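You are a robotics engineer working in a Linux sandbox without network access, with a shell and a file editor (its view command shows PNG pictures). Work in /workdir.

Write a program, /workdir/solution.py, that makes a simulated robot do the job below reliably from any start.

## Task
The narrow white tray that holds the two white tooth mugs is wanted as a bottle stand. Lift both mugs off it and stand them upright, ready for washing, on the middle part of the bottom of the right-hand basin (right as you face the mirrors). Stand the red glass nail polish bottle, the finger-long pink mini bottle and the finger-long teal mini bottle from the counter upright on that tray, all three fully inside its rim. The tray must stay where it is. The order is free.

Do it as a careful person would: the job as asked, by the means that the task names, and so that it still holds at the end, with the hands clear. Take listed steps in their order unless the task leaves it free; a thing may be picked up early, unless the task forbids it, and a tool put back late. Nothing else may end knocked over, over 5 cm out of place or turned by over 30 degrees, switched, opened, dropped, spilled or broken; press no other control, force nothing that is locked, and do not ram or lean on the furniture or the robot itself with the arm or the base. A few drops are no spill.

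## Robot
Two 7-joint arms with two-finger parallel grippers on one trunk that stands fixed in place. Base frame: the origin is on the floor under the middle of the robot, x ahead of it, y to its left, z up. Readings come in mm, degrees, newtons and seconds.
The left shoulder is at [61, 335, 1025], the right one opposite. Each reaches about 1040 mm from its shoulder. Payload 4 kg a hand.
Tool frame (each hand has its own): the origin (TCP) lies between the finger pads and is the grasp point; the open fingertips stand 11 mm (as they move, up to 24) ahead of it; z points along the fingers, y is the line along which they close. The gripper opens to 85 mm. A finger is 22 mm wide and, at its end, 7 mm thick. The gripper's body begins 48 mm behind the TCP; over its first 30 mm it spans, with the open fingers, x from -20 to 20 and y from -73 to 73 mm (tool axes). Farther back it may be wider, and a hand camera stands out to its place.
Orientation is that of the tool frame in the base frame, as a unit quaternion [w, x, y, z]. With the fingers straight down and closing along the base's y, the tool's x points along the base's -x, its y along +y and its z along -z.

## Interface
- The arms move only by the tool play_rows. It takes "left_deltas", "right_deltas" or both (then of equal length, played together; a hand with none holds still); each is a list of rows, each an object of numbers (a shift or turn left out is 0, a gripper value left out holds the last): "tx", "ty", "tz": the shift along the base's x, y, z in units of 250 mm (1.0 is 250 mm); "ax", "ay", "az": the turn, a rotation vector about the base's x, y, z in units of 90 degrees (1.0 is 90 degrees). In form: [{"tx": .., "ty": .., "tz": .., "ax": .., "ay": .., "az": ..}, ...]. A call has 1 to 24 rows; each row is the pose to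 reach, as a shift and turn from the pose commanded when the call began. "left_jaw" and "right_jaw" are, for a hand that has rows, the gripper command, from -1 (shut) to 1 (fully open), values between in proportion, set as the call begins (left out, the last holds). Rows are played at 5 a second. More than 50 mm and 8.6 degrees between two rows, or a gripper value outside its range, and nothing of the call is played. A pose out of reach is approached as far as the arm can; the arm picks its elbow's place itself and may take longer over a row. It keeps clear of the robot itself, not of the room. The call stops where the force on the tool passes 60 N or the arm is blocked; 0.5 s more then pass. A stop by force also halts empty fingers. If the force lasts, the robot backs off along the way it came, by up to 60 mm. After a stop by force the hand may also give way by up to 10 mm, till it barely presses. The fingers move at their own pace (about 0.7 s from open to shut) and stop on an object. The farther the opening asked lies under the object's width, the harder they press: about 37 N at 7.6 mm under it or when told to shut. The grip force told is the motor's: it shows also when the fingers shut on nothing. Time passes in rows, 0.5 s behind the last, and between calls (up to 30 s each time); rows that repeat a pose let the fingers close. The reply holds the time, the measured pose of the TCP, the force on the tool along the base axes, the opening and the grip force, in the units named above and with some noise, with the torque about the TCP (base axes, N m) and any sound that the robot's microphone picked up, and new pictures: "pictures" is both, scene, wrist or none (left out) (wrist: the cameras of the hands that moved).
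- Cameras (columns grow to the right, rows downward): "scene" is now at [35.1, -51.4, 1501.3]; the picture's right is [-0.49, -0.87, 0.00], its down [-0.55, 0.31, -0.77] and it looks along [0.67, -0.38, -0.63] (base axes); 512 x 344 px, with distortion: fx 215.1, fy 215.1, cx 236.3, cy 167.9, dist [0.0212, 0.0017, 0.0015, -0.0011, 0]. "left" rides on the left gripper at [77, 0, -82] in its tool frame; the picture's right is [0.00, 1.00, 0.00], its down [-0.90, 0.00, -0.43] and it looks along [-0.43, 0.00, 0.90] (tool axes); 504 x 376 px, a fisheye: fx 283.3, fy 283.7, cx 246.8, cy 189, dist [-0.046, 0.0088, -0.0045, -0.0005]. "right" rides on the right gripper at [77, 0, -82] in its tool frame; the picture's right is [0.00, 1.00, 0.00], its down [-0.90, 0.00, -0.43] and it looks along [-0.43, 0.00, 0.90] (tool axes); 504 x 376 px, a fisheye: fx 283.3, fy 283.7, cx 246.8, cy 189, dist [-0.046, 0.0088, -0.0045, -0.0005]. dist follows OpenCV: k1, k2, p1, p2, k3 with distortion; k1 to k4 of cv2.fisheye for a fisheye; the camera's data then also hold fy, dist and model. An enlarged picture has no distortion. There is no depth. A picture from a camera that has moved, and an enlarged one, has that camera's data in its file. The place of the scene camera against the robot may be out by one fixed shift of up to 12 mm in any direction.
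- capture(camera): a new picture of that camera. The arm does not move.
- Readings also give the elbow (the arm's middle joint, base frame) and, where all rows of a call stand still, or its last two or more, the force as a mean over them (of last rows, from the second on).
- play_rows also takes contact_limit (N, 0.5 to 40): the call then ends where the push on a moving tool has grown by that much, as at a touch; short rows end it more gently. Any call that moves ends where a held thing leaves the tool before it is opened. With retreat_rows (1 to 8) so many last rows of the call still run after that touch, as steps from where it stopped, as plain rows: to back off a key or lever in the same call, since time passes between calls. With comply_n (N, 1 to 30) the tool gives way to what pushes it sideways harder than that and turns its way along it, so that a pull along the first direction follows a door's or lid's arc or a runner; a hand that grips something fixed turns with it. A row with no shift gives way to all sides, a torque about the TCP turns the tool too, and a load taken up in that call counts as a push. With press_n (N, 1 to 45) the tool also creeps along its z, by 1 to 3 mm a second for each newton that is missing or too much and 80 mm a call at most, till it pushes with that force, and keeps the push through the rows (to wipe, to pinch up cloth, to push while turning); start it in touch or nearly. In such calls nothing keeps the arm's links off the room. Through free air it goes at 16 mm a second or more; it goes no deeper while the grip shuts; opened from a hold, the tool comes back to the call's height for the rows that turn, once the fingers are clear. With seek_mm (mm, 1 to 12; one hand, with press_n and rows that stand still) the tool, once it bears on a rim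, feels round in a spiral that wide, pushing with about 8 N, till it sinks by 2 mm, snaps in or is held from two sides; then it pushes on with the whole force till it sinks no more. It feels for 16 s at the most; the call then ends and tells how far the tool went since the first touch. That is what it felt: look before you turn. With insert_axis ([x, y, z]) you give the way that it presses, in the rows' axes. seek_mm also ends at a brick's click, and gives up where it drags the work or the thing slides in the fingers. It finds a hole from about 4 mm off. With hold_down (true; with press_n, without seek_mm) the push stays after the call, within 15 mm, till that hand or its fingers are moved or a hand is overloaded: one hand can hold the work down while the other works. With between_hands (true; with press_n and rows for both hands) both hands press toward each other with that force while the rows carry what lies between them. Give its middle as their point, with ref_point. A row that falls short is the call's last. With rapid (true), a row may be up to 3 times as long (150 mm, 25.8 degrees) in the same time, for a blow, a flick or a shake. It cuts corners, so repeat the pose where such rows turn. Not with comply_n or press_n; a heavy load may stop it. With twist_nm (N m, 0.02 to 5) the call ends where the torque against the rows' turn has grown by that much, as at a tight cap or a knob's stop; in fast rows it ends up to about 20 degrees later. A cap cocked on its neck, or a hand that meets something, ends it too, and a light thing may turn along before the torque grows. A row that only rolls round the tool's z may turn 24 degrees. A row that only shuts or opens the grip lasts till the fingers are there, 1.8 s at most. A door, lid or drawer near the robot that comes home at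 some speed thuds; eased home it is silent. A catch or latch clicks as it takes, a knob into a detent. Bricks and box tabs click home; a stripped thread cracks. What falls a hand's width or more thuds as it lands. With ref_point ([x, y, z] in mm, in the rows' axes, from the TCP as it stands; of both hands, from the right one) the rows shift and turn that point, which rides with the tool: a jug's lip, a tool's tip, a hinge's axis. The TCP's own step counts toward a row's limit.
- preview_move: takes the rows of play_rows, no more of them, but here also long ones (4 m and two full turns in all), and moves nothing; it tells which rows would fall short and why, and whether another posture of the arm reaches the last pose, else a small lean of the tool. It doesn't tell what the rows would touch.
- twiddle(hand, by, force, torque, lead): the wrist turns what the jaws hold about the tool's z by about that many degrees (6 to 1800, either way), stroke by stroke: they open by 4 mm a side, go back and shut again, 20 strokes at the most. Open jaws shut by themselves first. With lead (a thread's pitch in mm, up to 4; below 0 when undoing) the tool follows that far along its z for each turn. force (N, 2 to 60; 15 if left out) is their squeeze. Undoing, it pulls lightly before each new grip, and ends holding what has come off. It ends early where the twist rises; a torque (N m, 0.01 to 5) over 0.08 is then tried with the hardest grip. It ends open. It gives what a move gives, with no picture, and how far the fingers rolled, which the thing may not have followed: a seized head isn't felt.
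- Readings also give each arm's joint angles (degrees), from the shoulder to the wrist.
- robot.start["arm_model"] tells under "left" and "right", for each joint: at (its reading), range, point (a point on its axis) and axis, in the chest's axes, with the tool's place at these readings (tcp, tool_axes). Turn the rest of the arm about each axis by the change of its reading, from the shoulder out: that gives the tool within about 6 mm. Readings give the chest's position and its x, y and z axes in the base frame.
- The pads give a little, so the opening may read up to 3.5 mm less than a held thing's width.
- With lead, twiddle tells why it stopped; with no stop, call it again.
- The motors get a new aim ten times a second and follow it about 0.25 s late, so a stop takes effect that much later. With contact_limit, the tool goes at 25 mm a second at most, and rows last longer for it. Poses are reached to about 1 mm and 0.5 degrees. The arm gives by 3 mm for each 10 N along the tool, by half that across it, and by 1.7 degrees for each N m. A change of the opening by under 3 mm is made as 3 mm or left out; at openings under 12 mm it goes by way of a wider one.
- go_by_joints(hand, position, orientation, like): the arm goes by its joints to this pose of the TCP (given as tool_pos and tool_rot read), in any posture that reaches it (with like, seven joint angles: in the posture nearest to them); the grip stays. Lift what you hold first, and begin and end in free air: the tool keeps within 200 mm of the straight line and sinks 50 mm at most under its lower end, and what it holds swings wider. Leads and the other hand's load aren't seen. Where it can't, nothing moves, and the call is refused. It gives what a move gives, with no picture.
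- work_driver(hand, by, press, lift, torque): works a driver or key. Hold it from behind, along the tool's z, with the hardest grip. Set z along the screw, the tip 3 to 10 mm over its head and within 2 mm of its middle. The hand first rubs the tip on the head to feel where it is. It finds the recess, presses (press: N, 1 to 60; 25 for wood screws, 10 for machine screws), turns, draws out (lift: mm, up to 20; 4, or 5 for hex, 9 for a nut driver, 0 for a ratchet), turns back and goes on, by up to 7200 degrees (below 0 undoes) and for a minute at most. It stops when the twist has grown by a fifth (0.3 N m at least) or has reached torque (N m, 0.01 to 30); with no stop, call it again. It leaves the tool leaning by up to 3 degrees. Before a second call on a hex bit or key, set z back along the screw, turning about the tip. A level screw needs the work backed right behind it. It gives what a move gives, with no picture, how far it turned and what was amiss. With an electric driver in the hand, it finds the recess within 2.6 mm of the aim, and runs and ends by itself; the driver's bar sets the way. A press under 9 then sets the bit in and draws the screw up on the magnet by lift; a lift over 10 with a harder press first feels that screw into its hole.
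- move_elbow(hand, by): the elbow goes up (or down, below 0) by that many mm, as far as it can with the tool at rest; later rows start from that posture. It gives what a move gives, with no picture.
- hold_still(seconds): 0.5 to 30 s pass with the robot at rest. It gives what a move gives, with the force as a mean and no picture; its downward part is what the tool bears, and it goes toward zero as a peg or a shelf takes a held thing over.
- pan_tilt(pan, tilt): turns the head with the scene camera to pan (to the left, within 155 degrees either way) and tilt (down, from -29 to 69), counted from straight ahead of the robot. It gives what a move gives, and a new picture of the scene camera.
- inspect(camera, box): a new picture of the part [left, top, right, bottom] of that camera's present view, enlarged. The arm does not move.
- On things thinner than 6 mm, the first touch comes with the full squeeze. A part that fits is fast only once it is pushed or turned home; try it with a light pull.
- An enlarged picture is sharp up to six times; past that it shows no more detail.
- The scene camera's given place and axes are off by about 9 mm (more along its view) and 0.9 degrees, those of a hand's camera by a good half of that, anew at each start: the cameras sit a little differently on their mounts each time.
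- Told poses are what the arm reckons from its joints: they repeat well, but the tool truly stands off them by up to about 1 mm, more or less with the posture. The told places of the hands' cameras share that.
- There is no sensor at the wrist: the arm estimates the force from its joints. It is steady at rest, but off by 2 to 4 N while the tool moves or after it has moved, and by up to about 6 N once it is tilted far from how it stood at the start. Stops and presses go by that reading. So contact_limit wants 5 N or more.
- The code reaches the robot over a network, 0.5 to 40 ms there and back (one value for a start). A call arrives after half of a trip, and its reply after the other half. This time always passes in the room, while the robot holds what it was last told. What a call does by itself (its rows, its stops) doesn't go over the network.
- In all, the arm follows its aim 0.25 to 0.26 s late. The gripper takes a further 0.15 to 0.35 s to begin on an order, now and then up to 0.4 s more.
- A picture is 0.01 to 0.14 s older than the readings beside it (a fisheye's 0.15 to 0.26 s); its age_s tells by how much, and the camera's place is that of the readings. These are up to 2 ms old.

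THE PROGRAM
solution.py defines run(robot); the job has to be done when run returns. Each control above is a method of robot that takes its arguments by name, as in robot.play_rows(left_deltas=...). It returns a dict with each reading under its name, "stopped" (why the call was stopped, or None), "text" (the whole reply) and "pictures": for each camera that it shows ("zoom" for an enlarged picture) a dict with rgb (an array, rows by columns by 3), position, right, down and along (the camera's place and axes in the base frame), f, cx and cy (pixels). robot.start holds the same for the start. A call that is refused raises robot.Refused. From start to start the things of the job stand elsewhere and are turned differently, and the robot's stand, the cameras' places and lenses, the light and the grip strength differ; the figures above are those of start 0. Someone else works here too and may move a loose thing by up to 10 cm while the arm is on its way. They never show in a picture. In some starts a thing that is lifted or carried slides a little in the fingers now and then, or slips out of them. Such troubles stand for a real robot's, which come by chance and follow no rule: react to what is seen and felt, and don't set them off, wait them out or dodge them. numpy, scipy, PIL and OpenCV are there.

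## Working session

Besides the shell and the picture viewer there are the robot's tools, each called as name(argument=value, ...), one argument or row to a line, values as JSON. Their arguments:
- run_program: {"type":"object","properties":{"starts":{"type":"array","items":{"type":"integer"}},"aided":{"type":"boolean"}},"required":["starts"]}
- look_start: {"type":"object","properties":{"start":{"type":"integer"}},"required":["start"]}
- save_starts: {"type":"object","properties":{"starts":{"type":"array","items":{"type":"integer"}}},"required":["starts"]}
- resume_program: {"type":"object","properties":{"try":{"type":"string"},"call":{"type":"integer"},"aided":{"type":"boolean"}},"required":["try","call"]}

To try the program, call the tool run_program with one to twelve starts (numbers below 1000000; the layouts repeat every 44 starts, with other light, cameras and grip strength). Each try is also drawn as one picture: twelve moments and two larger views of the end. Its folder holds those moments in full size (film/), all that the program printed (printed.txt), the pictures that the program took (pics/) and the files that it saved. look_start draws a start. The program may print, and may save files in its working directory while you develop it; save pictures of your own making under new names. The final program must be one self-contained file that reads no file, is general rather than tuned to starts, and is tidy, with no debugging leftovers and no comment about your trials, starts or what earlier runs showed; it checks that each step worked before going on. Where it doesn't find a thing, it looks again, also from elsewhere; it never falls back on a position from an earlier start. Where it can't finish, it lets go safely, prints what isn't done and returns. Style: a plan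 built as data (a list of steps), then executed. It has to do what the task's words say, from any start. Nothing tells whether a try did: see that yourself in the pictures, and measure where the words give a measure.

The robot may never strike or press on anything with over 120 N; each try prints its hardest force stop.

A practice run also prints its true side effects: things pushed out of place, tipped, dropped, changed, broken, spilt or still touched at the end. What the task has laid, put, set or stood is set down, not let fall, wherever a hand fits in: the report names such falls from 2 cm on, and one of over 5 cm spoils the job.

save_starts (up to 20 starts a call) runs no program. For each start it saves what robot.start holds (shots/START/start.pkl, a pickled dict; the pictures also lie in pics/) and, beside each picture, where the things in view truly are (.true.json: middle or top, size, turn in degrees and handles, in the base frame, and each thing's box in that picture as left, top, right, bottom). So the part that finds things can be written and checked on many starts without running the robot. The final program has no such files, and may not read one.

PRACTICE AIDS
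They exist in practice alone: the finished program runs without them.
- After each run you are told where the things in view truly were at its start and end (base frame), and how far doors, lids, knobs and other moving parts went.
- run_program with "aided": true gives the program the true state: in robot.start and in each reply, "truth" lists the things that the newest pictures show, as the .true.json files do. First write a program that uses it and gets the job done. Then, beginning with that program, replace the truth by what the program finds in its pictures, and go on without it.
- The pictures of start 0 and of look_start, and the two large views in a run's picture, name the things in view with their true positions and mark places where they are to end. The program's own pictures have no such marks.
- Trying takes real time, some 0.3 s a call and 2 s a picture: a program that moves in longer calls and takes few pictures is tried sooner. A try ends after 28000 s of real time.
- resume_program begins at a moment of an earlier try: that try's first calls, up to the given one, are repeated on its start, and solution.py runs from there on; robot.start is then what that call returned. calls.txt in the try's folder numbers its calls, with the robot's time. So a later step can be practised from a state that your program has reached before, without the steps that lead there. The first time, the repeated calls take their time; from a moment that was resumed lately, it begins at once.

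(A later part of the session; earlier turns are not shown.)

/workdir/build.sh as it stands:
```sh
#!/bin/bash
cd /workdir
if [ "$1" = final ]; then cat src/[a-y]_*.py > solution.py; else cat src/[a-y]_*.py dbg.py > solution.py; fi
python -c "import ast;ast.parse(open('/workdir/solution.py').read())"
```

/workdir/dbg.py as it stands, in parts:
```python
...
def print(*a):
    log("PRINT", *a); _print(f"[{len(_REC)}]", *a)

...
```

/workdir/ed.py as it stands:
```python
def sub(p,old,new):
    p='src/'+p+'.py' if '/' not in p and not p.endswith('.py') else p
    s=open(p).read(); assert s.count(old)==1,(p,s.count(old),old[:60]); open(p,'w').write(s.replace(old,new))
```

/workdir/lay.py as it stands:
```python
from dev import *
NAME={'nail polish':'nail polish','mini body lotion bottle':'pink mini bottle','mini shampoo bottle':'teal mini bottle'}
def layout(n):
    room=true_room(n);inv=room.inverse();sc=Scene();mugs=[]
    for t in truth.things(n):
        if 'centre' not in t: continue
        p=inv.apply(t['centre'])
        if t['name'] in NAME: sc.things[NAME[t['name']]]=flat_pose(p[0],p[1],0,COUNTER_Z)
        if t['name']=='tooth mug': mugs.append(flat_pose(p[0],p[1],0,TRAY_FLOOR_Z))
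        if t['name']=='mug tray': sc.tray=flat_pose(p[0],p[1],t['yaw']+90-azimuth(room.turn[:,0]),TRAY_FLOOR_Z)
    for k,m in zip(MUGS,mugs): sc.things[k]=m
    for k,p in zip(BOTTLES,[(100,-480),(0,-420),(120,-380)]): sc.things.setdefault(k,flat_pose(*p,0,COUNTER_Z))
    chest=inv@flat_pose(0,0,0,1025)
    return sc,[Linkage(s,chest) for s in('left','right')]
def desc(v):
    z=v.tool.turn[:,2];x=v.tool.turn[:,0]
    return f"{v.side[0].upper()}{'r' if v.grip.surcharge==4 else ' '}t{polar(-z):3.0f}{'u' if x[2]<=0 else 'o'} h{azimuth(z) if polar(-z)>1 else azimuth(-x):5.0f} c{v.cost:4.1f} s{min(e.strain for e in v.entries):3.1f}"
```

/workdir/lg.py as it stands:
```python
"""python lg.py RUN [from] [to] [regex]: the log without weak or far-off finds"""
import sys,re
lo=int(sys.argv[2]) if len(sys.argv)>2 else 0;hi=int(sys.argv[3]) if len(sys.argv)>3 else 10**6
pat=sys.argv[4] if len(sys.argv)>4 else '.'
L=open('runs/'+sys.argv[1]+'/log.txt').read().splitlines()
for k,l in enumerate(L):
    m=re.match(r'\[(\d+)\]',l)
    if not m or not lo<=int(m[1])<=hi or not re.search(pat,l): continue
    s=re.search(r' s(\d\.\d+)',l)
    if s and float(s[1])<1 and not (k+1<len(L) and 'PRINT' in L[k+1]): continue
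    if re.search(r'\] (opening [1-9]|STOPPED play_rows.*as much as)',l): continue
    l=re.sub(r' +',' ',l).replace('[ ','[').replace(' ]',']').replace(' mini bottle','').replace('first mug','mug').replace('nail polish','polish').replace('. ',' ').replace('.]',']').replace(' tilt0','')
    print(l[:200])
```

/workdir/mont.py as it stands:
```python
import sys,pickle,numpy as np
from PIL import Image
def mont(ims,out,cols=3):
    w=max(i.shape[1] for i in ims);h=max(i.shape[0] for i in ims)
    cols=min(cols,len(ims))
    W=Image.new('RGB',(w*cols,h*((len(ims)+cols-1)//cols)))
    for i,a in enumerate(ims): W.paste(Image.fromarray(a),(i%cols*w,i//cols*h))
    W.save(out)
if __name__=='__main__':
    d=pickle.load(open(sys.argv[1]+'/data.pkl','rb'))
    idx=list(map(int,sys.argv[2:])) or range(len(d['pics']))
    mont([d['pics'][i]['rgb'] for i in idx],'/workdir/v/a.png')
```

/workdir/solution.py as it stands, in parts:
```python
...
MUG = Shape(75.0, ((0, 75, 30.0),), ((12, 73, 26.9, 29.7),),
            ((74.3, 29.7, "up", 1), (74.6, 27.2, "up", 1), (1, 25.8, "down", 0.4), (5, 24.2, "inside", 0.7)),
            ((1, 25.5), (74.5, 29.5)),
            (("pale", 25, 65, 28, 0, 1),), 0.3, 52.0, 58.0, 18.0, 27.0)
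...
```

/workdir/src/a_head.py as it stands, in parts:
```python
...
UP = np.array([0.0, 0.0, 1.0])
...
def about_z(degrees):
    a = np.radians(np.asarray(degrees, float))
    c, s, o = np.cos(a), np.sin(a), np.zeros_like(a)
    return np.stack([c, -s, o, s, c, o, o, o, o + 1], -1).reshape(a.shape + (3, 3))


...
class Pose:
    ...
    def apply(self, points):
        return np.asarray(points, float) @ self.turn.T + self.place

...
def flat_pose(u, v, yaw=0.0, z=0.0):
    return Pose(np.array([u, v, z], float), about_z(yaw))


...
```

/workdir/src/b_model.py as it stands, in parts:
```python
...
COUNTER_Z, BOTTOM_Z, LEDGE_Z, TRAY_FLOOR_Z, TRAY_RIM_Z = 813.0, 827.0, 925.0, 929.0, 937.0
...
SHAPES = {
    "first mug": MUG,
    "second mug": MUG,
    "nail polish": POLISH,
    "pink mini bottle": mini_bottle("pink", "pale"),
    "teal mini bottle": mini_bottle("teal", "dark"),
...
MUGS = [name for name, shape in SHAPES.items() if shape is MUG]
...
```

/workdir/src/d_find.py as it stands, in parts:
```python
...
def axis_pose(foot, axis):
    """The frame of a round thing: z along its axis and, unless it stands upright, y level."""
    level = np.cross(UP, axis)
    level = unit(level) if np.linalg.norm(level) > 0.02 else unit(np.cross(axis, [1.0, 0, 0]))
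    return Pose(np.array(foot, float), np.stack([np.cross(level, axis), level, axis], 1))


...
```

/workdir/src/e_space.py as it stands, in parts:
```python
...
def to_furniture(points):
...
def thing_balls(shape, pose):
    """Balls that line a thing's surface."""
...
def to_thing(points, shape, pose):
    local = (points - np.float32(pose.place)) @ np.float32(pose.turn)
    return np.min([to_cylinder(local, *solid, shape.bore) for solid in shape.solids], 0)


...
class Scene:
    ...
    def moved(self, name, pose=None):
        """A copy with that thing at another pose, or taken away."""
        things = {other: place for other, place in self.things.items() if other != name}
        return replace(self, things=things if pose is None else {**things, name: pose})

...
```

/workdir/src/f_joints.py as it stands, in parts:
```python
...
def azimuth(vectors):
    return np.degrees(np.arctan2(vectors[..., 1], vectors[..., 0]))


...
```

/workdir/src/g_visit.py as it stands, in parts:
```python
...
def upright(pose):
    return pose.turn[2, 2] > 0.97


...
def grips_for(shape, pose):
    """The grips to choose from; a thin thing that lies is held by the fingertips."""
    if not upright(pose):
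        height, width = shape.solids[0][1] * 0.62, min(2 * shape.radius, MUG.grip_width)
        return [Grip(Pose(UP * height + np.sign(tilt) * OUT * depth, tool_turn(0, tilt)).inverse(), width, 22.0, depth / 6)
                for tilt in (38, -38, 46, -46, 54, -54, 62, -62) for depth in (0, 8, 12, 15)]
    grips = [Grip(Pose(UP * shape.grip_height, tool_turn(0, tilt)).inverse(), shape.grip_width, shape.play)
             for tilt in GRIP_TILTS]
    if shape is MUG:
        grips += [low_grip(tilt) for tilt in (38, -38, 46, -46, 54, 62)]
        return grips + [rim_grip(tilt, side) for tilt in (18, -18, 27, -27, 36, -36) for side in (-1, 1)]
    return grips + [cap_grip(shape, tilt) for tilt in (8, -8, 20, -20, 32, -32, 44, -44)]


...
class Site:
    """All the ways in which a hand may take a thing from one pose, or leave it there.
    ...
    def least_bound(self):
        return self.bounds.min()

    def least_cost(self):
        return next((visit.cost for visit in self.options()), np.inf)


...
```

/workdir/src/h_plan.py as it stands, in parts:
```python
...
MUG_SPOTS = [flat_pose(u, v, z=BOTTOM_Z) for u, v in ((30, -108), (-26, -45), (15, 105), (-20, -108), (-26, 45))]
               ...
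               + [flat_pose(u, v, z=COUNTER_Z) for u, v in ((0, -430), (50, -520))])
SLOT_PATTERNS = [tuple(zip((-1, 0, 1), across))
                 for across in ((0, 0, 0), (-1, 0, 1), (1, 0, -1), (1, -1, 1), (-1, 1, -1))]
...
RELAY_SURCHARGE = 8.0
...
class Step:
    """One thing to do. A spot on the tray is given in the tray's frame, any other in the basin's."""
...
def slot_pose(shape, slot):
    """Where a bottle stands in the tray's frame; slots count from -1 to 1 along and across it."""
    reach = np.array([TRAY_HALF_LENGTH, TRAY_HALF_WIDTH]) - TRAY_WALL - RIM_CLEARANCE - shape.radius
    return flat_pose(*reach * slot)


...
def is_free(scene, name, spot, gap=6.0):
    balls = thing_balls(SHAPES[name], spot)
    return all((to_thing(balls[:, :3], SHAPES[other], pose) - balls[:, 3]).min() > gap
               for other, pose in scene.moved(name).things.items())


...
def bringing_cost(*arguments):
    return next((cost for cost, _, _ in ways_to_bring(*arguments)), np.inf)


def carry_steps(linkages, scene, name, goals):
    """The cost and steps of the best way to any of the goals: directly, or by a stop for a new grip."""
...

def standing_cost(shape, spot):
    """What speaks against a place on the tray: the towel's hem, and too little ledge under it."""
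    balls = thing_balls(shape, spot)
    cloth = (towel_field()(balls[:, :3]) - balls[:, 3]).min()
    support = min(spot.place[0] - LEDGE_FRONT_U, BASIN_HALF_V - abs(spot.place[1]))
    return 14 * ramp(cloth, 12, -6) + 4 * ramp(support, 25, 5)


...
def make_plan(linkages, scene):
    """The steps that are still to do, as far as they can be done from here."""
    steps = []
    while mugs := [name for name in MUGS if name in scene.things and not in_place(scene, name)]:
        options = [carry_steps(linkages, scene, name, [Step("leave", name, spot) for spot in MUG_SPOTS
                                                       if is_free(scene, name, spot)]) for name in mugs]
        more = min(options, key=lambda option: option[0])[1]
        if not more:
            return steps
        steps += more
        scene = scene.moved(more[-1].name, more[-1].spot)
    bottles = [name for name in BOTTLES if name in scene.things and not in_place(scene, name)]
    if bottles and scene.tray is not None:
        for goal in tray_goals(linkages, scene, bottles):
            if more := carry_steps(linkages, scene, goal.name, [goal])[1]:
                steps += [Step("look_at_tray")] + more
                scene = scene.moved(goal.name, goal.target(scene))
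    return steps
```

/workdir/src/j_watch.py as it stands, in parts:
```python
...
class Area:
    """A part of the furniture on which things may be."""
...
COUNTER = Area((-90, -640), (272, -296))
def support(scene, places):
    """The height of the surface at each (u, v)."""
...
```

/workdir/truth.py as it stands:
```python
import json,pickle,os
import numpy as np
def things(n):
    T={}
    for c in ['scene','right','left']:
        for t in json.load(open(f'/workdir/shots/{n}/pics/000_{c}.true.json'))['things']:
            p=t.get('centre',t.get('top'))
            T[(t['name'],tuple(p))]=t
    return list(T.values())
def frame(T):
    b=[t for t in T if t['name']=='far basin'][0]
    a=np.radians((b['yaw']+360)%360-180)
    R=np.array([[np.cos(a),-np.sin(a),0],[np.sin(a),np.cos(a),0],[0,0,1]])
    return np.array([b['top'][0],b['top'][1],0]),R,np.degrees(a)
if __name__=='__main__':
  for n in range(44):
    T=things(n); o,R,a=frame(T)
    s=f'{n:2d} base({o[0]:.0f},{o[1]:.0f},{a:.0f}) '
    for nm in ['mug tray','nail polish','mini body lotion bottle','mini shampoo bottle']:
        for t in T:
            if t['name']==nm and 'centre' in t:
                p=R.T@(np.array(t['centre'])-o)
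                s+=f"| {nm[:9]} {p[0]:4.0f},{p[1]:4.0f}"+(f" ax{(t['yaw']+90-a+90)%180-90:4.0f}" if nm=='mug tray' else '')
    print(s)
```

resume_program(
  try="017_start10",
  call=33,
  aided=true,
)

```text
start 10: the program ran to its end; ended at 598 s after 293 calls; force stops 0; side effects: none; picture: runs/022_start10/film.png
truly, at the start (base frame, mm): tooth mug middle [847.0, 141.0, 967.0], turned 156.0 degrees; far basin top [662.0, -15.0, 827.0], turned 180.0 degrees; tooth mug middle [874.0, 202.0, 967.0], turned 156.0 degrees; nail polish middle [723.0, -400.0, 848.0], turned 78.0 degrees; mug tray middle [861.0, 173.0, 931.0], turned 156.0 degrees; mini body lotion bottle middle [810.0, -544.0, 859.0], turned 145.0 degrees; mug tray top [861.0, 173.0, 929.0], turned 156.0 degrees; mini shampoo bottle middle [688.0, -329.0, 859.0], turned -99.0 degrees; far basin pop-up plug middle [700.0, -15.0, 843.0], slid to -9.0 (shut -9.0, open 3.0); cleaning rag middle [652.0, 330.0, 825.0], its own corners [[740.0, 351.0, 816.0], [582.0, 348.0, 816.0], [584.0, 297.0, 816.0], [734.0, 311.0, 816.0]], 53% lying open; far tap lever middle [851.0, -20.0, 1051.0], turned to -0.0 degrees (shut 0.0, open 25.0)
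truly, at the end (base frame, mm): tooth mug middle [632.0, -59.0, 864.0], turned -64.0 degrees; far basin top [662.0, -15.0, 827.0], turned 180.0 degrees; tooth mug middle [689.0, -121.0, 864.0], turned 101.0 degrees; nail polish middle [866.0, 172.0, 964.0], turned 53.0 degrees; mug tray middle [861.0, 173.0, 931.0], turned 156.0 degrees; mini body lotion bottle middle [872.0, 220.0, 975.0], turned -163.0 degrees; mug tray top [861.0, 173.0, 929.0], turned 156.0 degrees; mini shampoo bottle middle [830.0, 135.0, 975.0], turned -143.0 degrees
truly, parts that move: far basin pop-up plug slides from -9 (shut) to 3 (open) mm: -9 at the start, -9 to -9 on the way, -9 at the end; far tap lever turns from 0 (shut) to 25 (open) degrees: -0 at the start, -0 to -0 on the way, -0 at the end; mirror door turns from 0 (shut) to 100 (open) degrees: 0 at the start, 0 to 0 on the way, 0 at the end; hair dryer button slides from 0 (shut) to 2 (open) mm: -0 at the start, -0 to -0 on the way, -0 at the end; near tap lever turns from 0 (shut) to 25 (open) degrees: -0 at the start, -0 to -0 on the way, -0 at the end
[288] Everything is in place.
calls 288 real 522s
```

```bash
cd /workdir && export OMP_NUM_THREADS=1 OPENBLAS_NUM_THREADS=1 && python lg.py 022_start10 0 135 | cut -c1-200
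```

```text
[0] camera [1 1 3.5]
[0] camera [2 2.9 1]
[0] vanity [671.1 -21 0] 0.05 0.60
[4] refit [-13.7 8.1 0] 0.22 0.88
[4] room [657.4 -13 0] 0.27 TRUE at [4.6 -2.1 827] yaw 180.0
[9] stand mug [211.2 215.4 929] e0.66 c0.83 s1.84 ERR [-6.4 1.5 -0.5]
[9] tray [226.3 -143.2 929] -86.96 0.35 ERR [21.9 -328.2 0] yaw 27.3
[9] tray [296.1 85.1 929] 90.04 0.38 ERR [91.7 -99.9 0] yaw 24.3
[9] tray [194.5 185.5 929] 68.01 0.62 ERR [-9.9 0.5 0] yaw 2.3
[16] stand polish [64.4 -386.4 813] e0.61 c0.82 s1.65 ERR [0.7 1 0]
[16] stand pink [151 -530.8 813] e0.73 c0.96 s1.95 ERR [0.9 0.9 0]
[16] stand teal [30.7 -314.7 813] e0.69 c0.93 s1.87 ERR [1.6 1.5 0]
[23] lie mug [147.8 -99.7 953.3] e0.46 c0.79 s1.11 ERR [163.6 -116.5 100.3] tilt88
[23] lie mug [141.5 110.5 957.3] e0.46 c0.74 s1.10 ERR [-61.2 -69 -9.7]
[23] lie mug [99.7 -67.1 855.3] e0.43 c0.83 s1.02 ERR [112.6 -83.7 2.3] tilt88
[23] lie mug [19.6 74.6 855.3] e0.66 c0.83 s1.58 ERR [-1.1 0.9 2.3] tilt88
[26] lie mug [20.8 75.1 855.3] e0.59 c0.93 s1.40 ERR [0 1.4 2.3] tilt88
[26] SURVEY 36s {'first ': [211.0, 215.0, 929.0, 0], 'nail p': [64.0, -386.0, 813.0, 0], 'pink m': [151.0, -531.0, 813.0, 0], 'teal m': [31.0, -315.0, 813.0, 0], 'second': [21.0, 75.0, 855.0, 90]}
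[26] PLAN 4s [('first ', 30.0, -108.0)]
[30] TAKE mug left sur4 t36u h17 c9.2 at[199.8 237 999.8] empty[-37, -11, 53, -127, -11, 73] loaded[0, 0, 22, -109, -32, 74]
[33] stand mug [215.2 214.4 929] e0.66 c0.93 s1.83 ERR [-2.3 0.4 -0.5]
[33] in sight 0.91 score 1.83 blended ERR [-4.6 0.5 -0.5]
[36] stand mug [217.8 214 929] e0.58 c0.93 s1.62 ERR [0.3 0.1 -0.5]
[38] opening 0.00 -> 10.30 F [-1.3 0.4 2] [204.3 235.5 1000.8]
[40] imprint 329 TRUE shift [-1.7 0.3 0.7] tilt 1
[44] held mug n329 shift [0 0 0] swivel 0.0 q0 0.45 w10.3 TRUE shift [-1.5 0.6 0.8] tilt 2 (est 0.3)
[48] held mug n329 shift [-0.8 0 1] swivel -0.5 q0 0.38 w10.3 TRUE shift [-2.4 0.2 1.2] tilt 2 (est 0.6)
[52] held mug n329 shift [-0.9 0 1.1] swivel -0.2 q0 0.40 w10.3 TRUE shift [-2 0.3 0.4] tilt 1 (est 0.5)
[52] LEAVE mug [30 -108 827] left sur4 t36u h-43 c3.2 at[42.8 -87.2 898.7] empty[-13, 13, 62, -27, 25, 125] loaded[0, 0, 60, -38, 36, 133]
[55] glide stopped in row 12 (left h [-0.1 -0.2 5.9] F [-1.1 -1.4 2.6] [10 58 -48 69 -124 -36 -27]
[60] stand mug [30.7 -106.8 827] e0.64 c0.93 s1.77 ERR [-0.3 1.4 0.5]
[65] stand mug [26.8 -104.7 827] e0.68 c0.93 s1.90 ERR [-4.3 3.5 0.5]
[65] in sight 1.00 score 1.90 blended ERR [-2.6 2.5 0.5]
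[65] lie mug [15.8 76.5 855.3] e0.64 c0.93 s1.52 ERR [-4.7 2.5 2.3] tilt88
[65] in sight 1.00 score 1.52 blended ERR [-4.7 2.5 2.3] tilt88
[73] stand polish [64 -387.1 813] e0.64 c0.84 s1.72 ERR [0.2 0.2 0]
[73] stand pink [150.5 -531.4 813] e0.70 c0.97 s1.91 ERR [0.4 0.3 0]
[73] stand teal [30.2 -315.2 813] e0.69 c0.95 s1.88 ERR [1.1 1 0]
[73] SURVEY 17s {'first ': [28.0, -106.0, 827.0, 0], 'second': [16.0, 77.0, 855.0, 90], 'nail p': [64.0, -387.0, 813.0, 0], 'pink m': [151.0, -531.0, 813.0, 0], 'teal m': [30.0, -315.0, 813.0, 0]}
[73] PLAN 2s []
[76] lie mug [20.7 75 855.3] e0.59 c0.93 s1.41 ERR [-0.1 1.3 2.3] tilt88
[79] stand polish [64.7 -386.9 813] e0.68 c0.76 s1.71 ERR [0.9 0.5 0]
[82] stand pink [151 -531.4 813] e0.69 c0.95 s1.88 ERR [0.9 0.4 0]
[85] stand teal [30.3 -315.9 813] e0.62 c0.84 s1.69 ERR [1.2 0.3 0]
[85] PLAN 1s []
[88] lie mug [21.1 75.5 855.3] e0.63 c0.93 s1.50 ERR [0.4 1.8 2.3] tilt88
[91] stand polish [64.6 -387.4 813] e0.70 c0.78 s1.76 ERR [0.8 -0 0]
[94] stand pink [151 -531.3 813] e0.72 c0.95 s1.92 ERR [1 0.4 0]
[97] stand teal [29.7 -316.4 813] e0.65 c0.83 s1.72 ERR [0.6 -0.2 0]
[97] PLAN 9s [('second', 0.0, -430.0), ('second', -26.0, -45.0), ('pink m', 46.0, 10.0), ('nail p', 0.0, -7.0), ('teal m', -46.0, 10.0)]
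[98] TAKE second mug right sur2 t30o h50 c12.3 at[-17.1 48.9 870.1] empty[-21, -25, 57, -41, -49, 113] loaded[0, 0, 60, 0, 0, 130]
[101] lie mug [22.4 74.5 855.3] e0.70 c0.93 s1.66 ERR [1.4 1.2 2.3] tilt88
[104] lie mug [21.2 73.7 855.3] e0.67 c0.93 s1.60 ERR [0.4 0.2 2.3] tilt88
[106] opening 0.00 -> 55.90 F [3 1.3 3.5] [-15.8 47.5 871.3]
[108] imprint 344 TRUE shift [-0.3 0.5 1.5] tilt 88
[112] held second mug n344 shift [0 0 0] swivel 0.0 q0 0.55 w55.9 TRUE shift [-0.7 -0 1.9] tilt 88 (est 89.7)
[116] held second mug n344 shift [0 0 0] swivel 0.0 q0 0.40 w55.9 TRUE shift [0.1 -1 1.3] tilt 2 (est 0.1)
[117] stand polish [62 -387 813] e0.67 c0.80 s1.73 ERR [-1.8 0.3 0]
[117] stand teal [29.6 -315.4 813] e0.61 c0.96 s1.77 ERR [0.5 0.8 0]
[121] held second mug n344 shift [0 0 0] swivel 0.0 q0 0.48 w55.9 TRUE shift [-0.3 -1.8 1.2] tilt 2 (est 0.4)
[121] LEAVE second mug [0 -430 813] right sur2 t62u h0 c4.2 at[-16 -430 858.4] empty[-30, 0, 57, -30, 0, 137] loaded[0, 0, 60, 0, 0, 130]
[124] glide stopped in row 12 (right [0.9 0.3 7.5] F [1.6 2.4 3.6] [-18 46 4 129 -157 58 -5]
[129] stand mug [2.1 -429.9 813] e0.75 c0.93 s2.08 ERR [0.5 2.1 -0.5]
[131] TAKE second mug right sur0 t0u h60 c0.2 at[1.4 -429.9 865] empty[0, 0, 65, 0, 0, 130] loaded[0, 0, 60, 0, 0, 150]
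[133] stand polish [63.8 -388.9 813] e0.65 c0.70 s1.62 ERR [0 -1.6 0]
[133] stand teal [29.3 -317.4 813] e0.68 c0.91 s1.83 ERR [0.3 -1.2 0]
[135] stand mug [1.9 -431.9 813] e0.69 c0.77 s1.92 ERR [0.3 0.2 -0.5]
```

View /workdir/runs/022_start10/film.png

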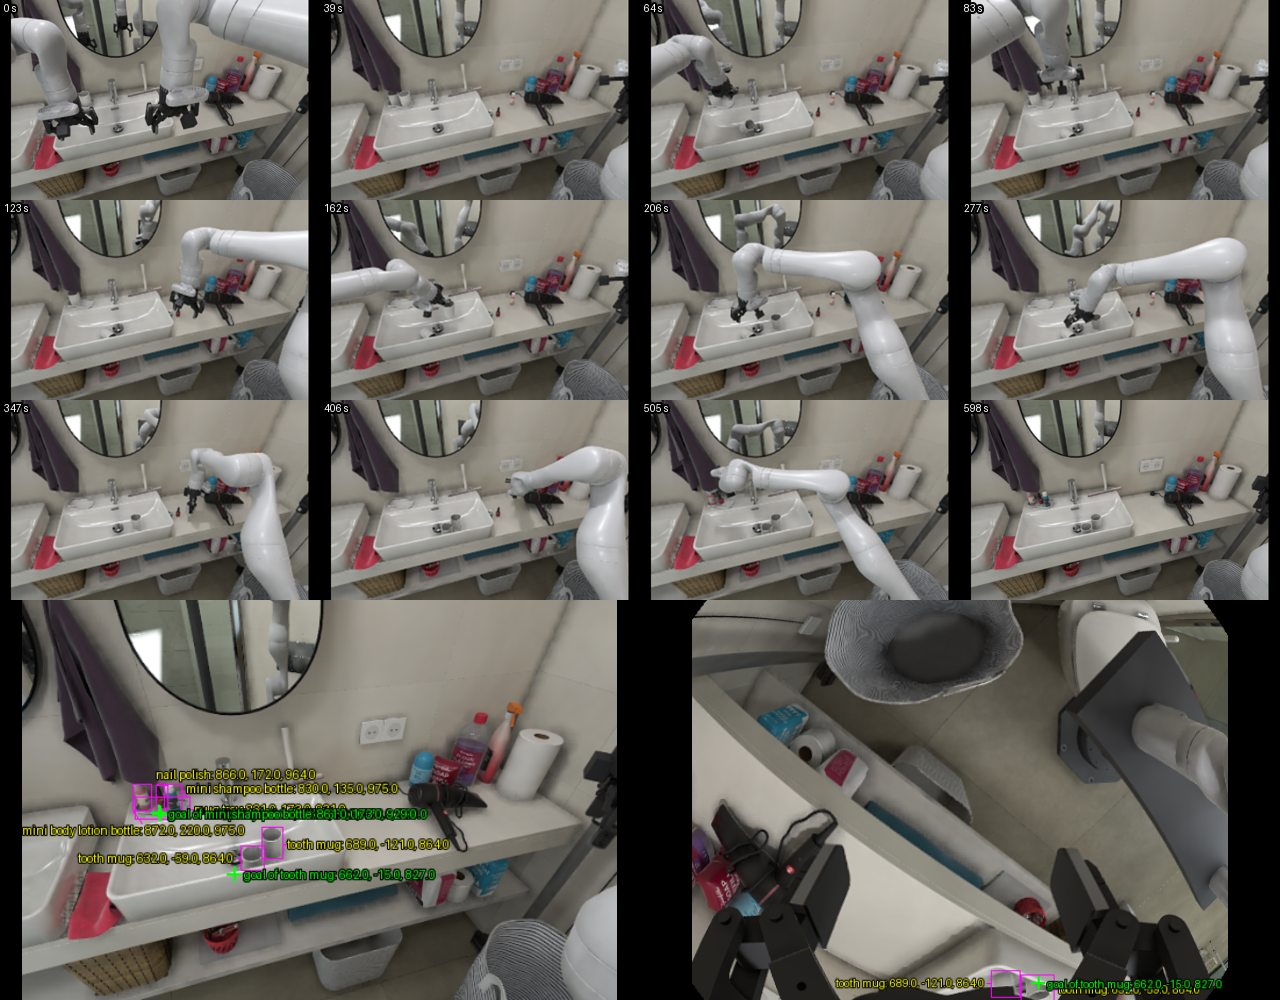

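```bash
cd /workdir && cat lay2.py dev.py
```

```text
from lay import *
def show(n,mugs=False):
    sc,L=layout(n);t=time.time();steps=make_plan(L,sc);dt=time.time()-t;out=[]
    for s in steps:
        if s.action!='leave': continue
        spot=s.target(sc);k=0
        for c,a,b in ways_to_bring(L,sc,s.name,spot):
            l=L[a.side=='right'];o=L[a.side=='left']
            links=[(o.mount.place,o.mount.place+UP,55)]
            r=Router(l,sc.moved(s.name),loaded_balls(SHAPES[s.name],a.grip),links,a.grip.held).route(a.exit,b.entries)
            if r or k>4: break
            k+=1
        sup=f's{spot.place[0]-LEDGE_FRONT_U:.0f}' if s.on_tray and spot.place[0]<160 else ''
        out.append(s.name[0]+(f'{s.spot.place[0]:.0f},{s.spot.place[1]:.0f}' if s.on_tray else '' if s.name in MUGS else 'rly')+' '+(desc(a)[:6]+f':{a.cost:.0f}>{b.cost:.0f}').replace(' ','')+'!'*k+(f'/{len(r)}' if r else 'NOROUTE'))
        sc=sc.moved(s.name,spot)
    print(n,f'{dt:.0f}s','' if all(in_place(sc,k) for k in SHAPES) else 'FAIL',' | '.join(out),flush=True)
if __name__=='__main__':
    for n in map(int,sys.argv[1:]): show(n)
import os,glob,pickle,sys,time,json
import numpy as np
np.set_printoptions(precision=2,suppress=True,linewidth=170)
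exec(''.join(open(f).read() for f in sorted(glob.glob('/workdir/src/[a-y]_*.py'))))
import truth
from mont import mont
def tpose(s,h):
    q=s[h+'_tool_rot'];return Pose(np.array(s[h+'_tool_pos']),Rotation.from_quat([*q[1:],q[0]]).as_matrix())
def start(n): return pickle.load(open(f'/workdir/shots/{n}/start.pkl','rb'))
def true_room(n):
    o,R,a=truth.frame(truth.things(n));return Pose(o,R)
def draw(view,pts,col=(0,255,0),im=None,k=1):
    if im is None: im=cv2.resize(view.rgb.astype(np.uint8),None,fx=k,fy=k,interpolation=cv2.INTER_CUBIC)
    for p in view.project(np.reshape(pts,(-1,3))): cv2.circle(im,(int(round((p[0]+.5)*k-.5)),int(round((p[1]+.5)*k-.5))),1,col,-1)
    return im
def runviews(run,err=None,i0=0):
    d=pickle.load(open(run+'/data.pkl','rb'));room=flat_pose(d['o'][0],d['o'][1],d['yaw'])
    p=d['pics'][i0];h=p['cam']
    if err is None:
        err,q=camera_error(View(p,tpose(p['state'],h).inverse()@View.told_pose(p)),p['state'][h+'_gripper_width']);print('cal',err.place,to_vector(err.turn),q)
    return [View(p,room.inverse()@View.told_pose(p)@(err if p['cam']==h else flat_pose(0,0))) for p in d['pics']],d,room
```

```bash
cd /workdir && export OMP_NUM_THREADS=1 OPENBLAS_NUM_THREADS=1 && cat lay.py | head -30; cat > fallen.py <<'E'
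"""python fallen.py SEED N: how often a fallen thing gets a plan"""
from lay import *
rng=np.random.default_rng(int(sys.argv[1]))
def lying(sc,name,area):
    sh=SHAPES[name]
    for _ in range(2000):
        m=rng.uniform(area.low,area.high);ax=about_z(rng.uniform(0,360))[:,0]
        z=support(sc,m[None])[0];p=axis_pose(np.r_[m,z+sh.lying_height]-ax*sh.height/2,ax)
        b=thing_balls(sh,p)
        if (to_furniture(b[:,:3]+np.float32([0,0,5]))-b[:,3]).min()>0 and is_free(sc,name,p,0.5): return p
for k in range(int(sys.argv[2])):
    n=int(rng.integers(44));sc,L=layout(n)
    name=['first mug','pink mini bottle','nail polish','pink mini bottle','nail polish'][k%5]
    area=[Area((-70,-160),(100,160)),COUNTER][k%5>2]
    sc=sc.moved('second mug',MUG_SPOTS[0]) if (k%5 or rng.random()<.5) else sc
    if k%5: sc=sc.moved('first mug',MUG_SPOTS[1])
    p=lying(sc,name,area);sc=sc.moved(name,p);t=time.time();res='NONE'
    for slack in (0,2.5,5):
        sc.slack=slack
        if name in MUGS: goals=[Step('leave',name,s) for s in MUG_SPOTS if is_free(sc,name,s)]
        else: goals=[Step('leave',name,slot_pose(SHAPES[name],(0,0)),True)]
        c,steps=carry_steps(L,sc,name,goals)
        if steps: res=f'slack {slack} cost {c:.0f} via {[s.spot.place.round().tolist() for s in steps[1::2]]}';break
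    print(n,name[:5],p.apply(UP*SHAPES[name].height/2).round(),round(float(azimuth(p.turn[:,2]))),res,f'{time.time()-t:.0f}s',flush=True)
E
(python fallen.py 1 25 > a.txt &  python fallen.py 2 25 > b.txt; wait); sort -k2,2 a.txt b.txt
```

```text
from dev import *
NAME={'nail polish':'nail polish','mini body lotion bottle':'pink mini bottle','mini shampoo bottle':'teal mini bottle'}
def layout(n):
    room=true_room(n);inv=room.inverse();sc=Scene();mugs=[]
    for t in truth.things(n):
        if 'centre' not in t: continue
        p=inv.apply(t['centre'])
        if t['name'] in NAME: sc.things[NAME[t['name']]]=flat_pose(p[0],p[1],0,COUNTER_Z)
        if t['name']=='tooth mug': mugs.append(flat_pose(p[0],p[1],0,TRAY_FLOOR_Z))
        if t['name']=='mug tray': sc.tray=flat_pose(p[0],p[1],t['yaw']+90-azimuth(room.turn[:,0]),TRAY_FLOOR_Z)
    for k,m in zip(MUGS,mugs): sc.things[k]=m
    for k,p in zip(BOTTLES,[(100,-480),(0,-420),(120,-380)]): sc.things.setdefault(k,flat_pose(*p,0,COUNTER_Z))
    chest=inv@flat_pose(0,0,0,1025)
    return sc,[Linkage(s,chest) for s in('left','right')]
def desc(v):
    z=v.tool.turn[:,2];x=v.tool.turn[:,0]
    return f"{v.side[0].upper()}{'r' if v.grip.surcharge==4 else ' '}t{polar(-z):3.0f}{'u' if x[2]<=0 else 'o'} h{azimuth(z) if polar(-z)>1 else azimuth(-x):5.0f} c{v.cost:4.1f} s{min(e.strain for e in v.entries):3.1f}"
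10 first [ 30. 109. 855.] -98 slack 0 cost 10 via [[-26.0, -45.0, 827.0]] 0s
20 first [  2. 105. 855.] 147 slack 0 cost 23 via [[-10.0, -65.0, 827.0], [30.0, -108.0, 827.0]] 6s
21 first [ 71. 123. 855.] -122 slack 0 cost 8 via [[30.0, -108.0, 827.0]] 0s
22 first [ 34. 105. 855.] 179 slack 0 cost 21 via [[-10.0, -65.0, 827.0], [30.0, -108.0, 827.0]] 3s
24 first [ 13. 125. 855.] 88 slack 0 cost 18 via [[30.0, -108.0, 827.0]] 2s
24 first [-35. -77. 855.] 168 slack 2.5 cost 23 via [[30.0, -108.0, 827.0]] 4s
33 first [ 26.  87. 855.] 23 slack 0 cost 27 via [[0.0, -430.0, 813.0], [15.0, 105.0, 827.0]] 3s
36 first [-23.  50. 855.] -158 NONE 8s
42 first [  19. -112.  855.] -13 NONE 6s
8 first [ 10. -72. 855.] 3 NONE 7s
11 nail  [  97. -407.  827.] 178 NONE 2s
11 nail  [-27.  39. 841.] 139 NONE 2s
15 nail  [ -60. -346.  827.] -50 NONE 2s
16 nail  [ 31. 134. 841.] -112 slack 0 cost 35 via [[0.0, -430.0, 813.0], [0.0, 0.0, 0.0]] 1s
20 nail  [-36. 123. 841.] -115 slack 0 cost 58 via [[0.0, -430.0, 813.0], [0.0, 0.0, 0.0]] 1s
22 nail  [ -42. -466.  827.] -77 slack 0 cost 41 via [[0.0, -430.0, 813.0], [0.0, 0.0, 0.0]] 1s
26 nail  [ 125. -343.  827.] 158 slack 5 cost 36 via [[50.0, -520.0, 813.0], [0.0, 0.0, 0.0]] 3s
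28 nail  [ 181. -488.  827.] 75 NONE 2s
28 nail  [-33.  45. 841.] -70 NONE 3s
3 nail  [ 186. -400.  827.] 46 NONE 3s
30 nail  [ -88. -589.  827.] 76 slack 0 cost 39 via [[0.0, -430.0, 813.0], [0.0, 0.0, 0.0]] 1s
30 nail  [ 16. 149. 841.] 82 slack 5 cost 51 via [[-15.0, 20.0, 827.0], [0.0, 0.0, 0.0]] 2s
33 nail  [ 197. -500.  827.] -9 NONE 3s
34 nail  [-45. 102. 841.] -114 slack 5 cost 47 via [[0.0, -430.0, 813.0], [0.0, 0.0, 0.0]] 3s
36 nail  [ 51.  76. 841.] -10 NONE 2s
37 nail  [ -41. -111.  841.] 156 NONE 2s
38 nail  [ 37.  99. 841.] 123 slack 0 cost 32 via [[0.0, -430.0, 813.0], [0.0, 0.0, 0.0]] 1s
40 nail  [-31. 109. 841.] 140 NONE 2s
42 nail  [  63. -437.  827.] 9 NONE 3s
8 nail  [ -74. -426.  827.] 177 slack 0 cost 33 via [[50.0, -520.0, 813.0], [0.0, 0.0, 0.0]] 1s
11 pink  [  68. -560.  828.] 24 NONE 2s
11 pink  [ 10.  62. 842.] 39 slack 0 cost 18 via [[0.0, 0.0, 0.0]] 1s
12 pink  [-49.  75. 842.] 68 slack 2.5 cost 16 via [[0.0, 0.0, 0.0]] 1s
15 pink  [ -62. -472.  828.] 77 slack 0 cost 19 via [[0.0, 0.0, 0.0]] 1s
17 pink  [ 185. -516.  828.] -129 slack 0 cost 13 via [[0.0, 0.0, 0.0]] 0s
19 pink  [ 84. 117. 842.] -74 NONE 3s
2 pink  [  72. -363.  828.] -63 NONE 3s
22 pink  [ 36.  89. 842.] -139 slack 0 cost 13 via [[0.0, 0.0, 0.0]] 0s
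23 pink  [-28.  45. 842.] 130 slack 0 cost 19 via [[0.0, 0.0, 0.0]] 1s
25 pink  [ 62.  93. 842.] -87 slack 2.5 cost 24 via [[0.0, 0.0, 0.0]] 2s
29 pink  [-28.  86. 842.] 76 slack 0 cost 10 via [[0.0, 0.0, 0.0]] 0s
34 pink  [   4. -495.  828.] 106 NONE 3s
36 pink  [ 107. -572.  828.] -1 NONE 3s
36 pink  [ 52. 107. 842.] 101 slack 0 cost 11 via [[0.0, 0.0, 0.0]] 0s
4 pink  [  71. -530.  828.] 18 NONE 3s
4 pink  [  8. 127. 842.] -59 slack 0 cost 17 via [[0.0, 0.0, 0.0]] 1s
4 pink  [ 217. -418.  828.] 146 slack 0 cost 15 via [[0.0, 0.0, 0.0]] 0s
40 pink  [ 195. -574.  828.] -71 NONE 2s
40 pink  [-11.  55. 842.] -96 NONE 2s
42 pink  [ -36. -474.  828.] -38 NONE 3s
```

```bash
cd /workdir && export OMP_NUM_THREADS=1 OPENBLAS_NUM_THREADS=1 && python - <<'E'
from ed import sub
sub('g_visit','''for tilt in (38, -38, 46, -46, 54, -54, 62, -62) for depth in (0, 8, 12, 15)]''','''for tilt in (40, -40, 50, -50, 60, -60, 75, -75, 90, -90, 110, -110) for depth in (0, 8, 12, 15)]''')
sub('h_plan','''SLOT_PATTERNS =''','''LYING_SPOTS = ([flat_pose(u, v, 180, COUNTER_Z) for u, v in ((40, -440), (70, -530))]      # x: where its top points
               + [flat_pose(0, 90, 120, BOTTOM_Z), flat_pose(0, -90, -120, BOTTOM_Z)])
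SLOT_PATTERNS =''')
sub('h_plan','''def standing_cost(''','''def steps_for(linkages, scene, name, goals):
    """The same, but a thing that lies may first be laid down where it is easier to stand up."""
    best, shape, pose = carry_steps(linkages, scene, name, goals), SHAPES[name], scene.things[name]
    for spot in LYING_SPOTS:
        stop = axis_pose(spot.apply([-shape.height / 2, 0, shape.lying_height]), spot.turn[:, 0])
        if not upright(pose) and not best[1] and np.isfinite(cost := bringing_cost(linkages, scene, name, stop)):
            more, steps = carry_steps(linkages, scene.moved(name, stop), name, goals)
            if steps:
                best = (RELAY_SURCHARGE + cost + more, [Step("take", name, stop), Step("leave", name, stop)] + steps)
    return best


def standing_cost(''')
sub('h_plan','''        options = [carry_steps(linkages, scene, name, [Step("leave", name, spot) for spot in MUG_SPOTS
                                                       if is_free(scene, name, spot)]) for name in mugs]''','''        options = [steps_for(linkages, scene, name, [Step("leave", name, spot) for spot in MUG_SPOTS
                                                     if is_free(scene, name, spot)]) for name in mugs]''')
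sub('h_plan','if more := carry_steps(linkages, scene, goal.name, [goal])[1]:','if more := steps_for(linkages, scene, goal.name, [goal])[1]:')
sub('fallen.py','c,steps=carry_steps(','c,steps=steps_for(')
E
(python fallen.py 1 25 > a.txt &  python fallen.py 2 25 > b.txt; wait); sort -k2,2 a.txt b.txt | grep -v "slack 0 cost .* via \[\[0.0, 0.0, 0.0\]\]"
```

```text
10 first [ 30. 109. 855.] -98 slack 0 cost 10 via [[-26.0, -45.0, 827.0]] 0s
20 first [  2. 105. 855.] 147 slack 0 cost 26 via [[-10.0, -65.0, 827.0], [30.0, -108.0, 827.0]] 6s
21 first [ 71. 123. 855.] -122 slack 0 cost 9 via [[30.0, -108.0, 827.0]] 0s
22 first [ 34. 105. 855.] 179 slack 0 cost 24 via [[-10.0, -65.0, 827.0], [30.0, -108.0, 827.0]] 4s
24 first [ 13. 125. 855.] 88 slack 0 cost 19 via [[-10.0, -65.0, 827.0], [30.0, -108.0, 827.0]] 4s
24 first [-35. -77. 855.] 168 slack 0 cost 34 via [[50.0, -520.0, 813.0], [30.0, -108.0, 827.0]] 4s
33 first [ 26.  87. 855.] 23 slack 0 cost 33 via [[0.0, -430.0, 813.0], [15.0, 105.0, 827.0]] 4s
36 first [-23.  50. 855.] -158 slack 0 cost 22 via [[19.0, 58.0, 855.0], [-26.0, -45.0, 827.0]] 5s
42 first [  19. -112.  855.] -13 slack 0 cost 28 via [[78.0, -440.0, 841.0], [30.0, -108.0, 827.0]] 4s
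8 first [ 10. -72. 855.] 3 slack 0 cost 24 via [[19.0, 58.0, 855.0], [30.0, -108.0, 827.0]] 4s
11 nail  [  97. -407.  827.] 178 slack 0 cost 68 via [[105.0, -530.0, 827.0], [50.0, -520.0, 813.0], [0.0, 0.0, 0.0]] 3s
11 nail  [-27.  39. 841.] 139 slack 0 cost 74 via [[105.0, -530.0, 827.0], [50.0, -520.0, 813.0], [0.0, 0.0, 0.0]] 3s
15 nail  [ -60. -346.  827.] -50 slack 5 cost 60 via [[17.0, 60.0, 841.0], [50.0, -520.0, 813.0], [0.0, 0.0, 0.0]] 7s
16 nail  [ 31. 134. 841.] -112 slack 0 cost 36 via [[0.0, -430.0, 813.0], [0.0, 0.0, 0.0]] 2s
20 nail  [-36. 123. 841.] -115 slack 0 cost 60 via [[0.0, -430.0, 813.0], [0.0, 0.0, 0.0]] 1s
22 nail  [ -42. -466.  827.] -77 slack 0 cost 44 via [[0.0, -430.0, 813.0], [0.0, 0.0, 0.0]] 1s
26 nail  [ 125. -343.  827.] 158 slack 0 cost 81 via [[75.0, -440.0, 827.0], [50.0, -520.0, 813.0], [0.0, 0.0, 0.0]] 3s
28 nail  [ 181. -488.  827.] 75 NONE 6s
28 nail  [-33.  45. 841.] -70 slack 0 cost 68 via [[17.0, 60.0, 841.0], [0.0, -430.0, 813.0], [0.0, 0.0, 0.0]] 3s
3 nail  [ 186. -400.  827.] 46 NONE 6s
30 nail  [ -88. -589.  827.] 76 slack 0 cost 40 via [[0.0, -430.0, 813.0], [0.0, 0.0, 0.0]] 2s
30 nail  [ 16. 149. 841.] 82 slack 0 cost 66 via [[17.0, 60.0, 841.0], [0.0, -430.0, 813.0], [0.0, 0.0, 0.0]] 3s
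33 nail  [ 197. -500.  827.] -9 NONE 7s
34 nail  [-45. 102. 841.] -114 slack 0 cost 76 via [[17.0, 60.0, 841.0], [0.0, -430.0, 813.0], [0.0, 0.0, 0.0]] 3s
36 nail  [ 51.  76. 841.] -10 slack 0 cost 63 via [[17.0, 60.0, 841.0], [0.0, -430.0, 813.0], [0.0, 0.0, 0.0]] 3s
37 nail  [ -41. -111.  841.] 156 NONE 5s
38 nail  [ 37.  99. 841.] 123 slack 0 cost 33 via [[0.0, -430.0, 813.0], [0.0, 0.0, 0.0]] 2s
40 nail  [-31. 109. 841.] 140 slack 2.5 cost 83 via [[105.0, -530.0, 827.0], [0.0, -430.0, 813.0], [0.0, 0.0, 0.0]] 8s
42 nail  [  63. -437.  827.] 9 slack 0 cost 62 via [[75.0, -440.0, 827.0], [0.0, -430.0, 813.0], [0.0, 0.0, 0.0]] 3s
8 nail  [ -74. -426.  827.] 177 slack 0 cost 34 via [[50.0, -520.0, 813.0], [0.0, 0.0, 0.0]] 2s
12 pink  [-49.  75. 842.] 68 slack 2.5 cost 16 via [[0.0, 0.0, 0.0]] 3s
19 pink  [ 84. 117. 842.] -74 slack 2.5 cost 28 via [[0.0, 0.0, 0.0]] 4s
34 pink  [   4. -495.  828.] 106 NONE 6s
4 pink  [  71. -530.  828.] 18 slack 0 cost 38 via [[23.0, 50.0, 842.0], [0.0, 0.0, 0.0]] 2s
40 pink  [ 195. -574.  828.] -71 NONE 5s
42 pink  [ -36. -474.  828.] -38 NONE 6s
```

```bash
cd /workdir && export OMP_NUM_THREADS=1 OPENBLAS_NUM_THREADS=1 && python - <<'E'
from ed import sub
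sub('g_visit','height, width = shape.solids[0][1] * 0.62, min(','height, width = min(shape.solids[0][1] - 7, 46), min(')
sub('fallen.py','''    print(n,name[:5]''','''    if res=='NONE':
        S=Site(L,sc,name,p,grips_for(SHAPES[name],p),True);b=thing_balls(SHAPES[name],p)
        res+=f" bound {S.least_bound():.0f} cost {S.least_cost():.0f} near {[(k[:5],round(float((to_thing(b[:,:3],SHAPES[k],q)-b[:,3]).min()))) for k,q in sc.moved(name).things.items() if np.linalg.norm(q.place-p.place)<140]}"
    print(n,name[:5]''')
E
(python fallen.py 1 40 > a.txt &  python fallen.py 2 40 > b.txt; wait); sort -k2,2 a.txt b.txt | grep  "NONE\|slack [25]\|nail"
```

```text
0 first [-52. -12. 855.] 85 slack 5 cost 40 via [[108.0, -530.0, 841.0], [30.0, -108.0, 827.0]] 12s
7 first [-43. -78. 855.] 57 slack 5 cost 36 via [[-26.0, -45.0, 827.0]] 8s
0 nail  [ 40. 143. 841.] 126 slack 0 cost 20 via [[0.0, 0.0, 0.0]] 1s
1 nail  [  74. -392.  827.] -161 slack 0 cost 67 via [[17.0, 60.0, 841.0], [0.0, 0.0, 0.0]] 4s
1 nail  [ 158. -586.  827.] 139 slack 0 cost 30 via [[0.0, 0.0, 0.0]] 2s
11 nail  [  97. -407.  827.] 178 slack 0 cost 59 via [[105.0, -530.0, 827.0], [0.0, 0.0, 0.0]] 3s
11 nail  [-27.  39. 841.] 139 slack 0 cost 23 via [[0.0, 0.0, 0.0]] 1s
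15 nail  [ -60. -346.  827.] -50 slack 5 cost 49 via [[17.0, 60.0, 841.0], [0.0, 0.0, 0.0]] 6s
16 nail  [ 31. 134. 841.] -112 slack 0 cost 20 via [[0.0, 0.0, 0.0]] 1s
20 nail  [-36. 123. 841.] -115 slack 0 cost 34 via [[0.0, 0.0, 0.0]] 2s
21 nail  [ 33. 133. 841.] -29 slack 0 cost 49 via [[75.0, -440.0, 827.0], [0.0, 0.0, 0.0]] 3s
22 nail  [ -42. -466.  827.] -77 slack 0 cost 20 via [[0.0, 0.0, 0.0]] 1s
23 nail  [ -78. -576.  827.] -117 slack 0 cost 66 via [[105.0, -530.0, 827.0], [0.0, 0.0, 0.0]] 3s
26 nail  [ 125. -343.  827.] 158 slack 0 cost 62 via [[75.0, -440.0, 827.0], [0.0, 0.0, 0.0]] 3s
28 nail  [ 181. -488.  827.] 75 NONE bound inf cost inf near [('pink ', 80)] 6s
28 nail  [-33.  45. 841.] -70 slack 0 cost 55 via [[17.0, 60.0, 841.0], [0.0, 0.0, 0.0]] 4s
3 nail  [ 186. -400.  827.] 46 NONE bound inf cost inf near [('teal ', 53)] 7s
30 nail  [ -88. -589.  827.] 76 slack 0 cost 19 via [[0.0, 0.0, 0.0]] 1s
30 nail  [ 16. 149. 841.] 82 slack 0 cost 19 via [[0.0, 0.0, 0.0]] 1s
33 nail  [ 109. -448.  827.] 180 slack 5 cost 25 via [[0.0, 0.0, 0.0]] 6s
33 nail  [ 197. -500.  827.] -9 NONE bound inf cost inf near [('teal ', 94)] 7s
34 nail  [-45. 102. 841.] -114 slack 0 cost 50 via [[17.0, 60.0, 841.0], [0.0, 0.0, 0.0]] 5s
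35 nail  [ -27. -136.  841.] -13 slack 2.5 cost 63 via [[75.0, -440.0, 827.0], [0.0, 0.0, 0.0]] 5s
36 nail  [ 51.  76. 841.] -10 slack 0 cost 47 via [[17.0, 60.0, 841.0], [0.0, 0.0, 0.0]] 4s
37 nail  [  69. -564.  827.] -38 slack 0 cost 51 via [[17.0, 60.0, 841.0], [0.0, 0.0, 0.0]] 3s
37 nail  [ -41. -111.  841.] 156 NONE bound inf cost inf near [('secon', 5), ('first', 22)] 5s
37 nail  [ -8. 125. 841.] 118 slack 0 cost 24 via [[0.0, 0.0, 0.0]] 1s
38 nail  [ -21. -129.  841.] -93 NONE bound inf cost inf near [('secon', 2), ('first', 18)] 6s
38 nail  [ 37.  99. 841.] 123 slack 0 cost 19 via [[0.0, 0.0, 0.0]] 1s
4 nail  [ 107. -407.  827.] 47 slack 0 cost 48 via [[17.0, 60.0, 841.0], [0.0, 0.0, 0.0]] 4s
40 nail  [-31. 109. 841.] 140 slack 0 cost 23 via [[0.0, 0.0, 0.0]] 1s
42 nail  [  63. -437.  827.] 9 slack 0 cost 44 via [[75.0, -440.0, 827.0], [0.0, 0.0, 0.0]] 3s
7 nail  [ 62. 108. 841.] 126 slack 0 cost 20 via [[0.0, 0.0, 0.0]] 1s
8 nail  [ -74. -426.  827.] 177 slack 0 cost 20 via [[0.0, 0.0, 0.0]] 2s
0 pink  [ 146. -431.  828.] 12 NONE bound inf cost inf near [('nail ', 31)] 6s
12 pink  [-49.  75. 842.] 68 slack 2.5 cost 16 via [[0.0, 0.0, 0.0]] 3s
13 pink  [ -42. -121.  842.] -67 NONE bound inf cost inf near [('secon', 28), ('first', 9)] 5s
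19 pink  [ 84. 117. 842.] -74 slack 2.5 cost 27 via [[0.0, 0.0, 0.0]] 4s
25 pink  [ 61.  52. 842.] -55 NONE bound 10 cost 12 near [] 7s
34 pink  [   4. -495.  828.] 106 NONE bound inf cost inf near [('nail ', 19), ('teal ', 8)] 6s
40 pink  [ 195. -574.  828.] -71 NONE bound inf cost inf near [('nail ', 96)] 5s
42 pink  [ -36. -474.  828.] -38 NONE bound inf cost inf near [('nail ', 88), ('teal ', 4)] 7s
8 pink  [  59. -372.  828.] 19 NONE bound inf cost inf near [('teal ', 19)] 5s
```

```bash
cd /workdir && export OMP_NUM_THREADS=1 OPENBLAS_NUM_THREADS=1 && python - <<'E'
from ed import sub
sub('g_visit','min(2 * shape.radius, MUG.grip_width)','2 * shape.lying_height')
E
./build.sh && cat >> solution.py <<'E'

_carry, _LAID = carry_steps, []
def carry_steps(linkages, scene, name, goals):
    pose = scene.things[name]
    if not upright(pose) and (not _LAID or np.linalg.norm(pose.place - _LAID[0]) < 15):
        _LAID.append(pose.place); return np.inf, []
    return _carry(linkages, scene, name, goals)
E
sed -n 166,172p runs/021_start24/calls.txt
```

```text
166 281.1 s inspect
167 282.1 s play_rows
168 283.6 s play_rows
169 285.2 s hold_still
170 285.9 s play_rows
171 289.5 s go_by_joints
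172 291.8 s play_rows
```

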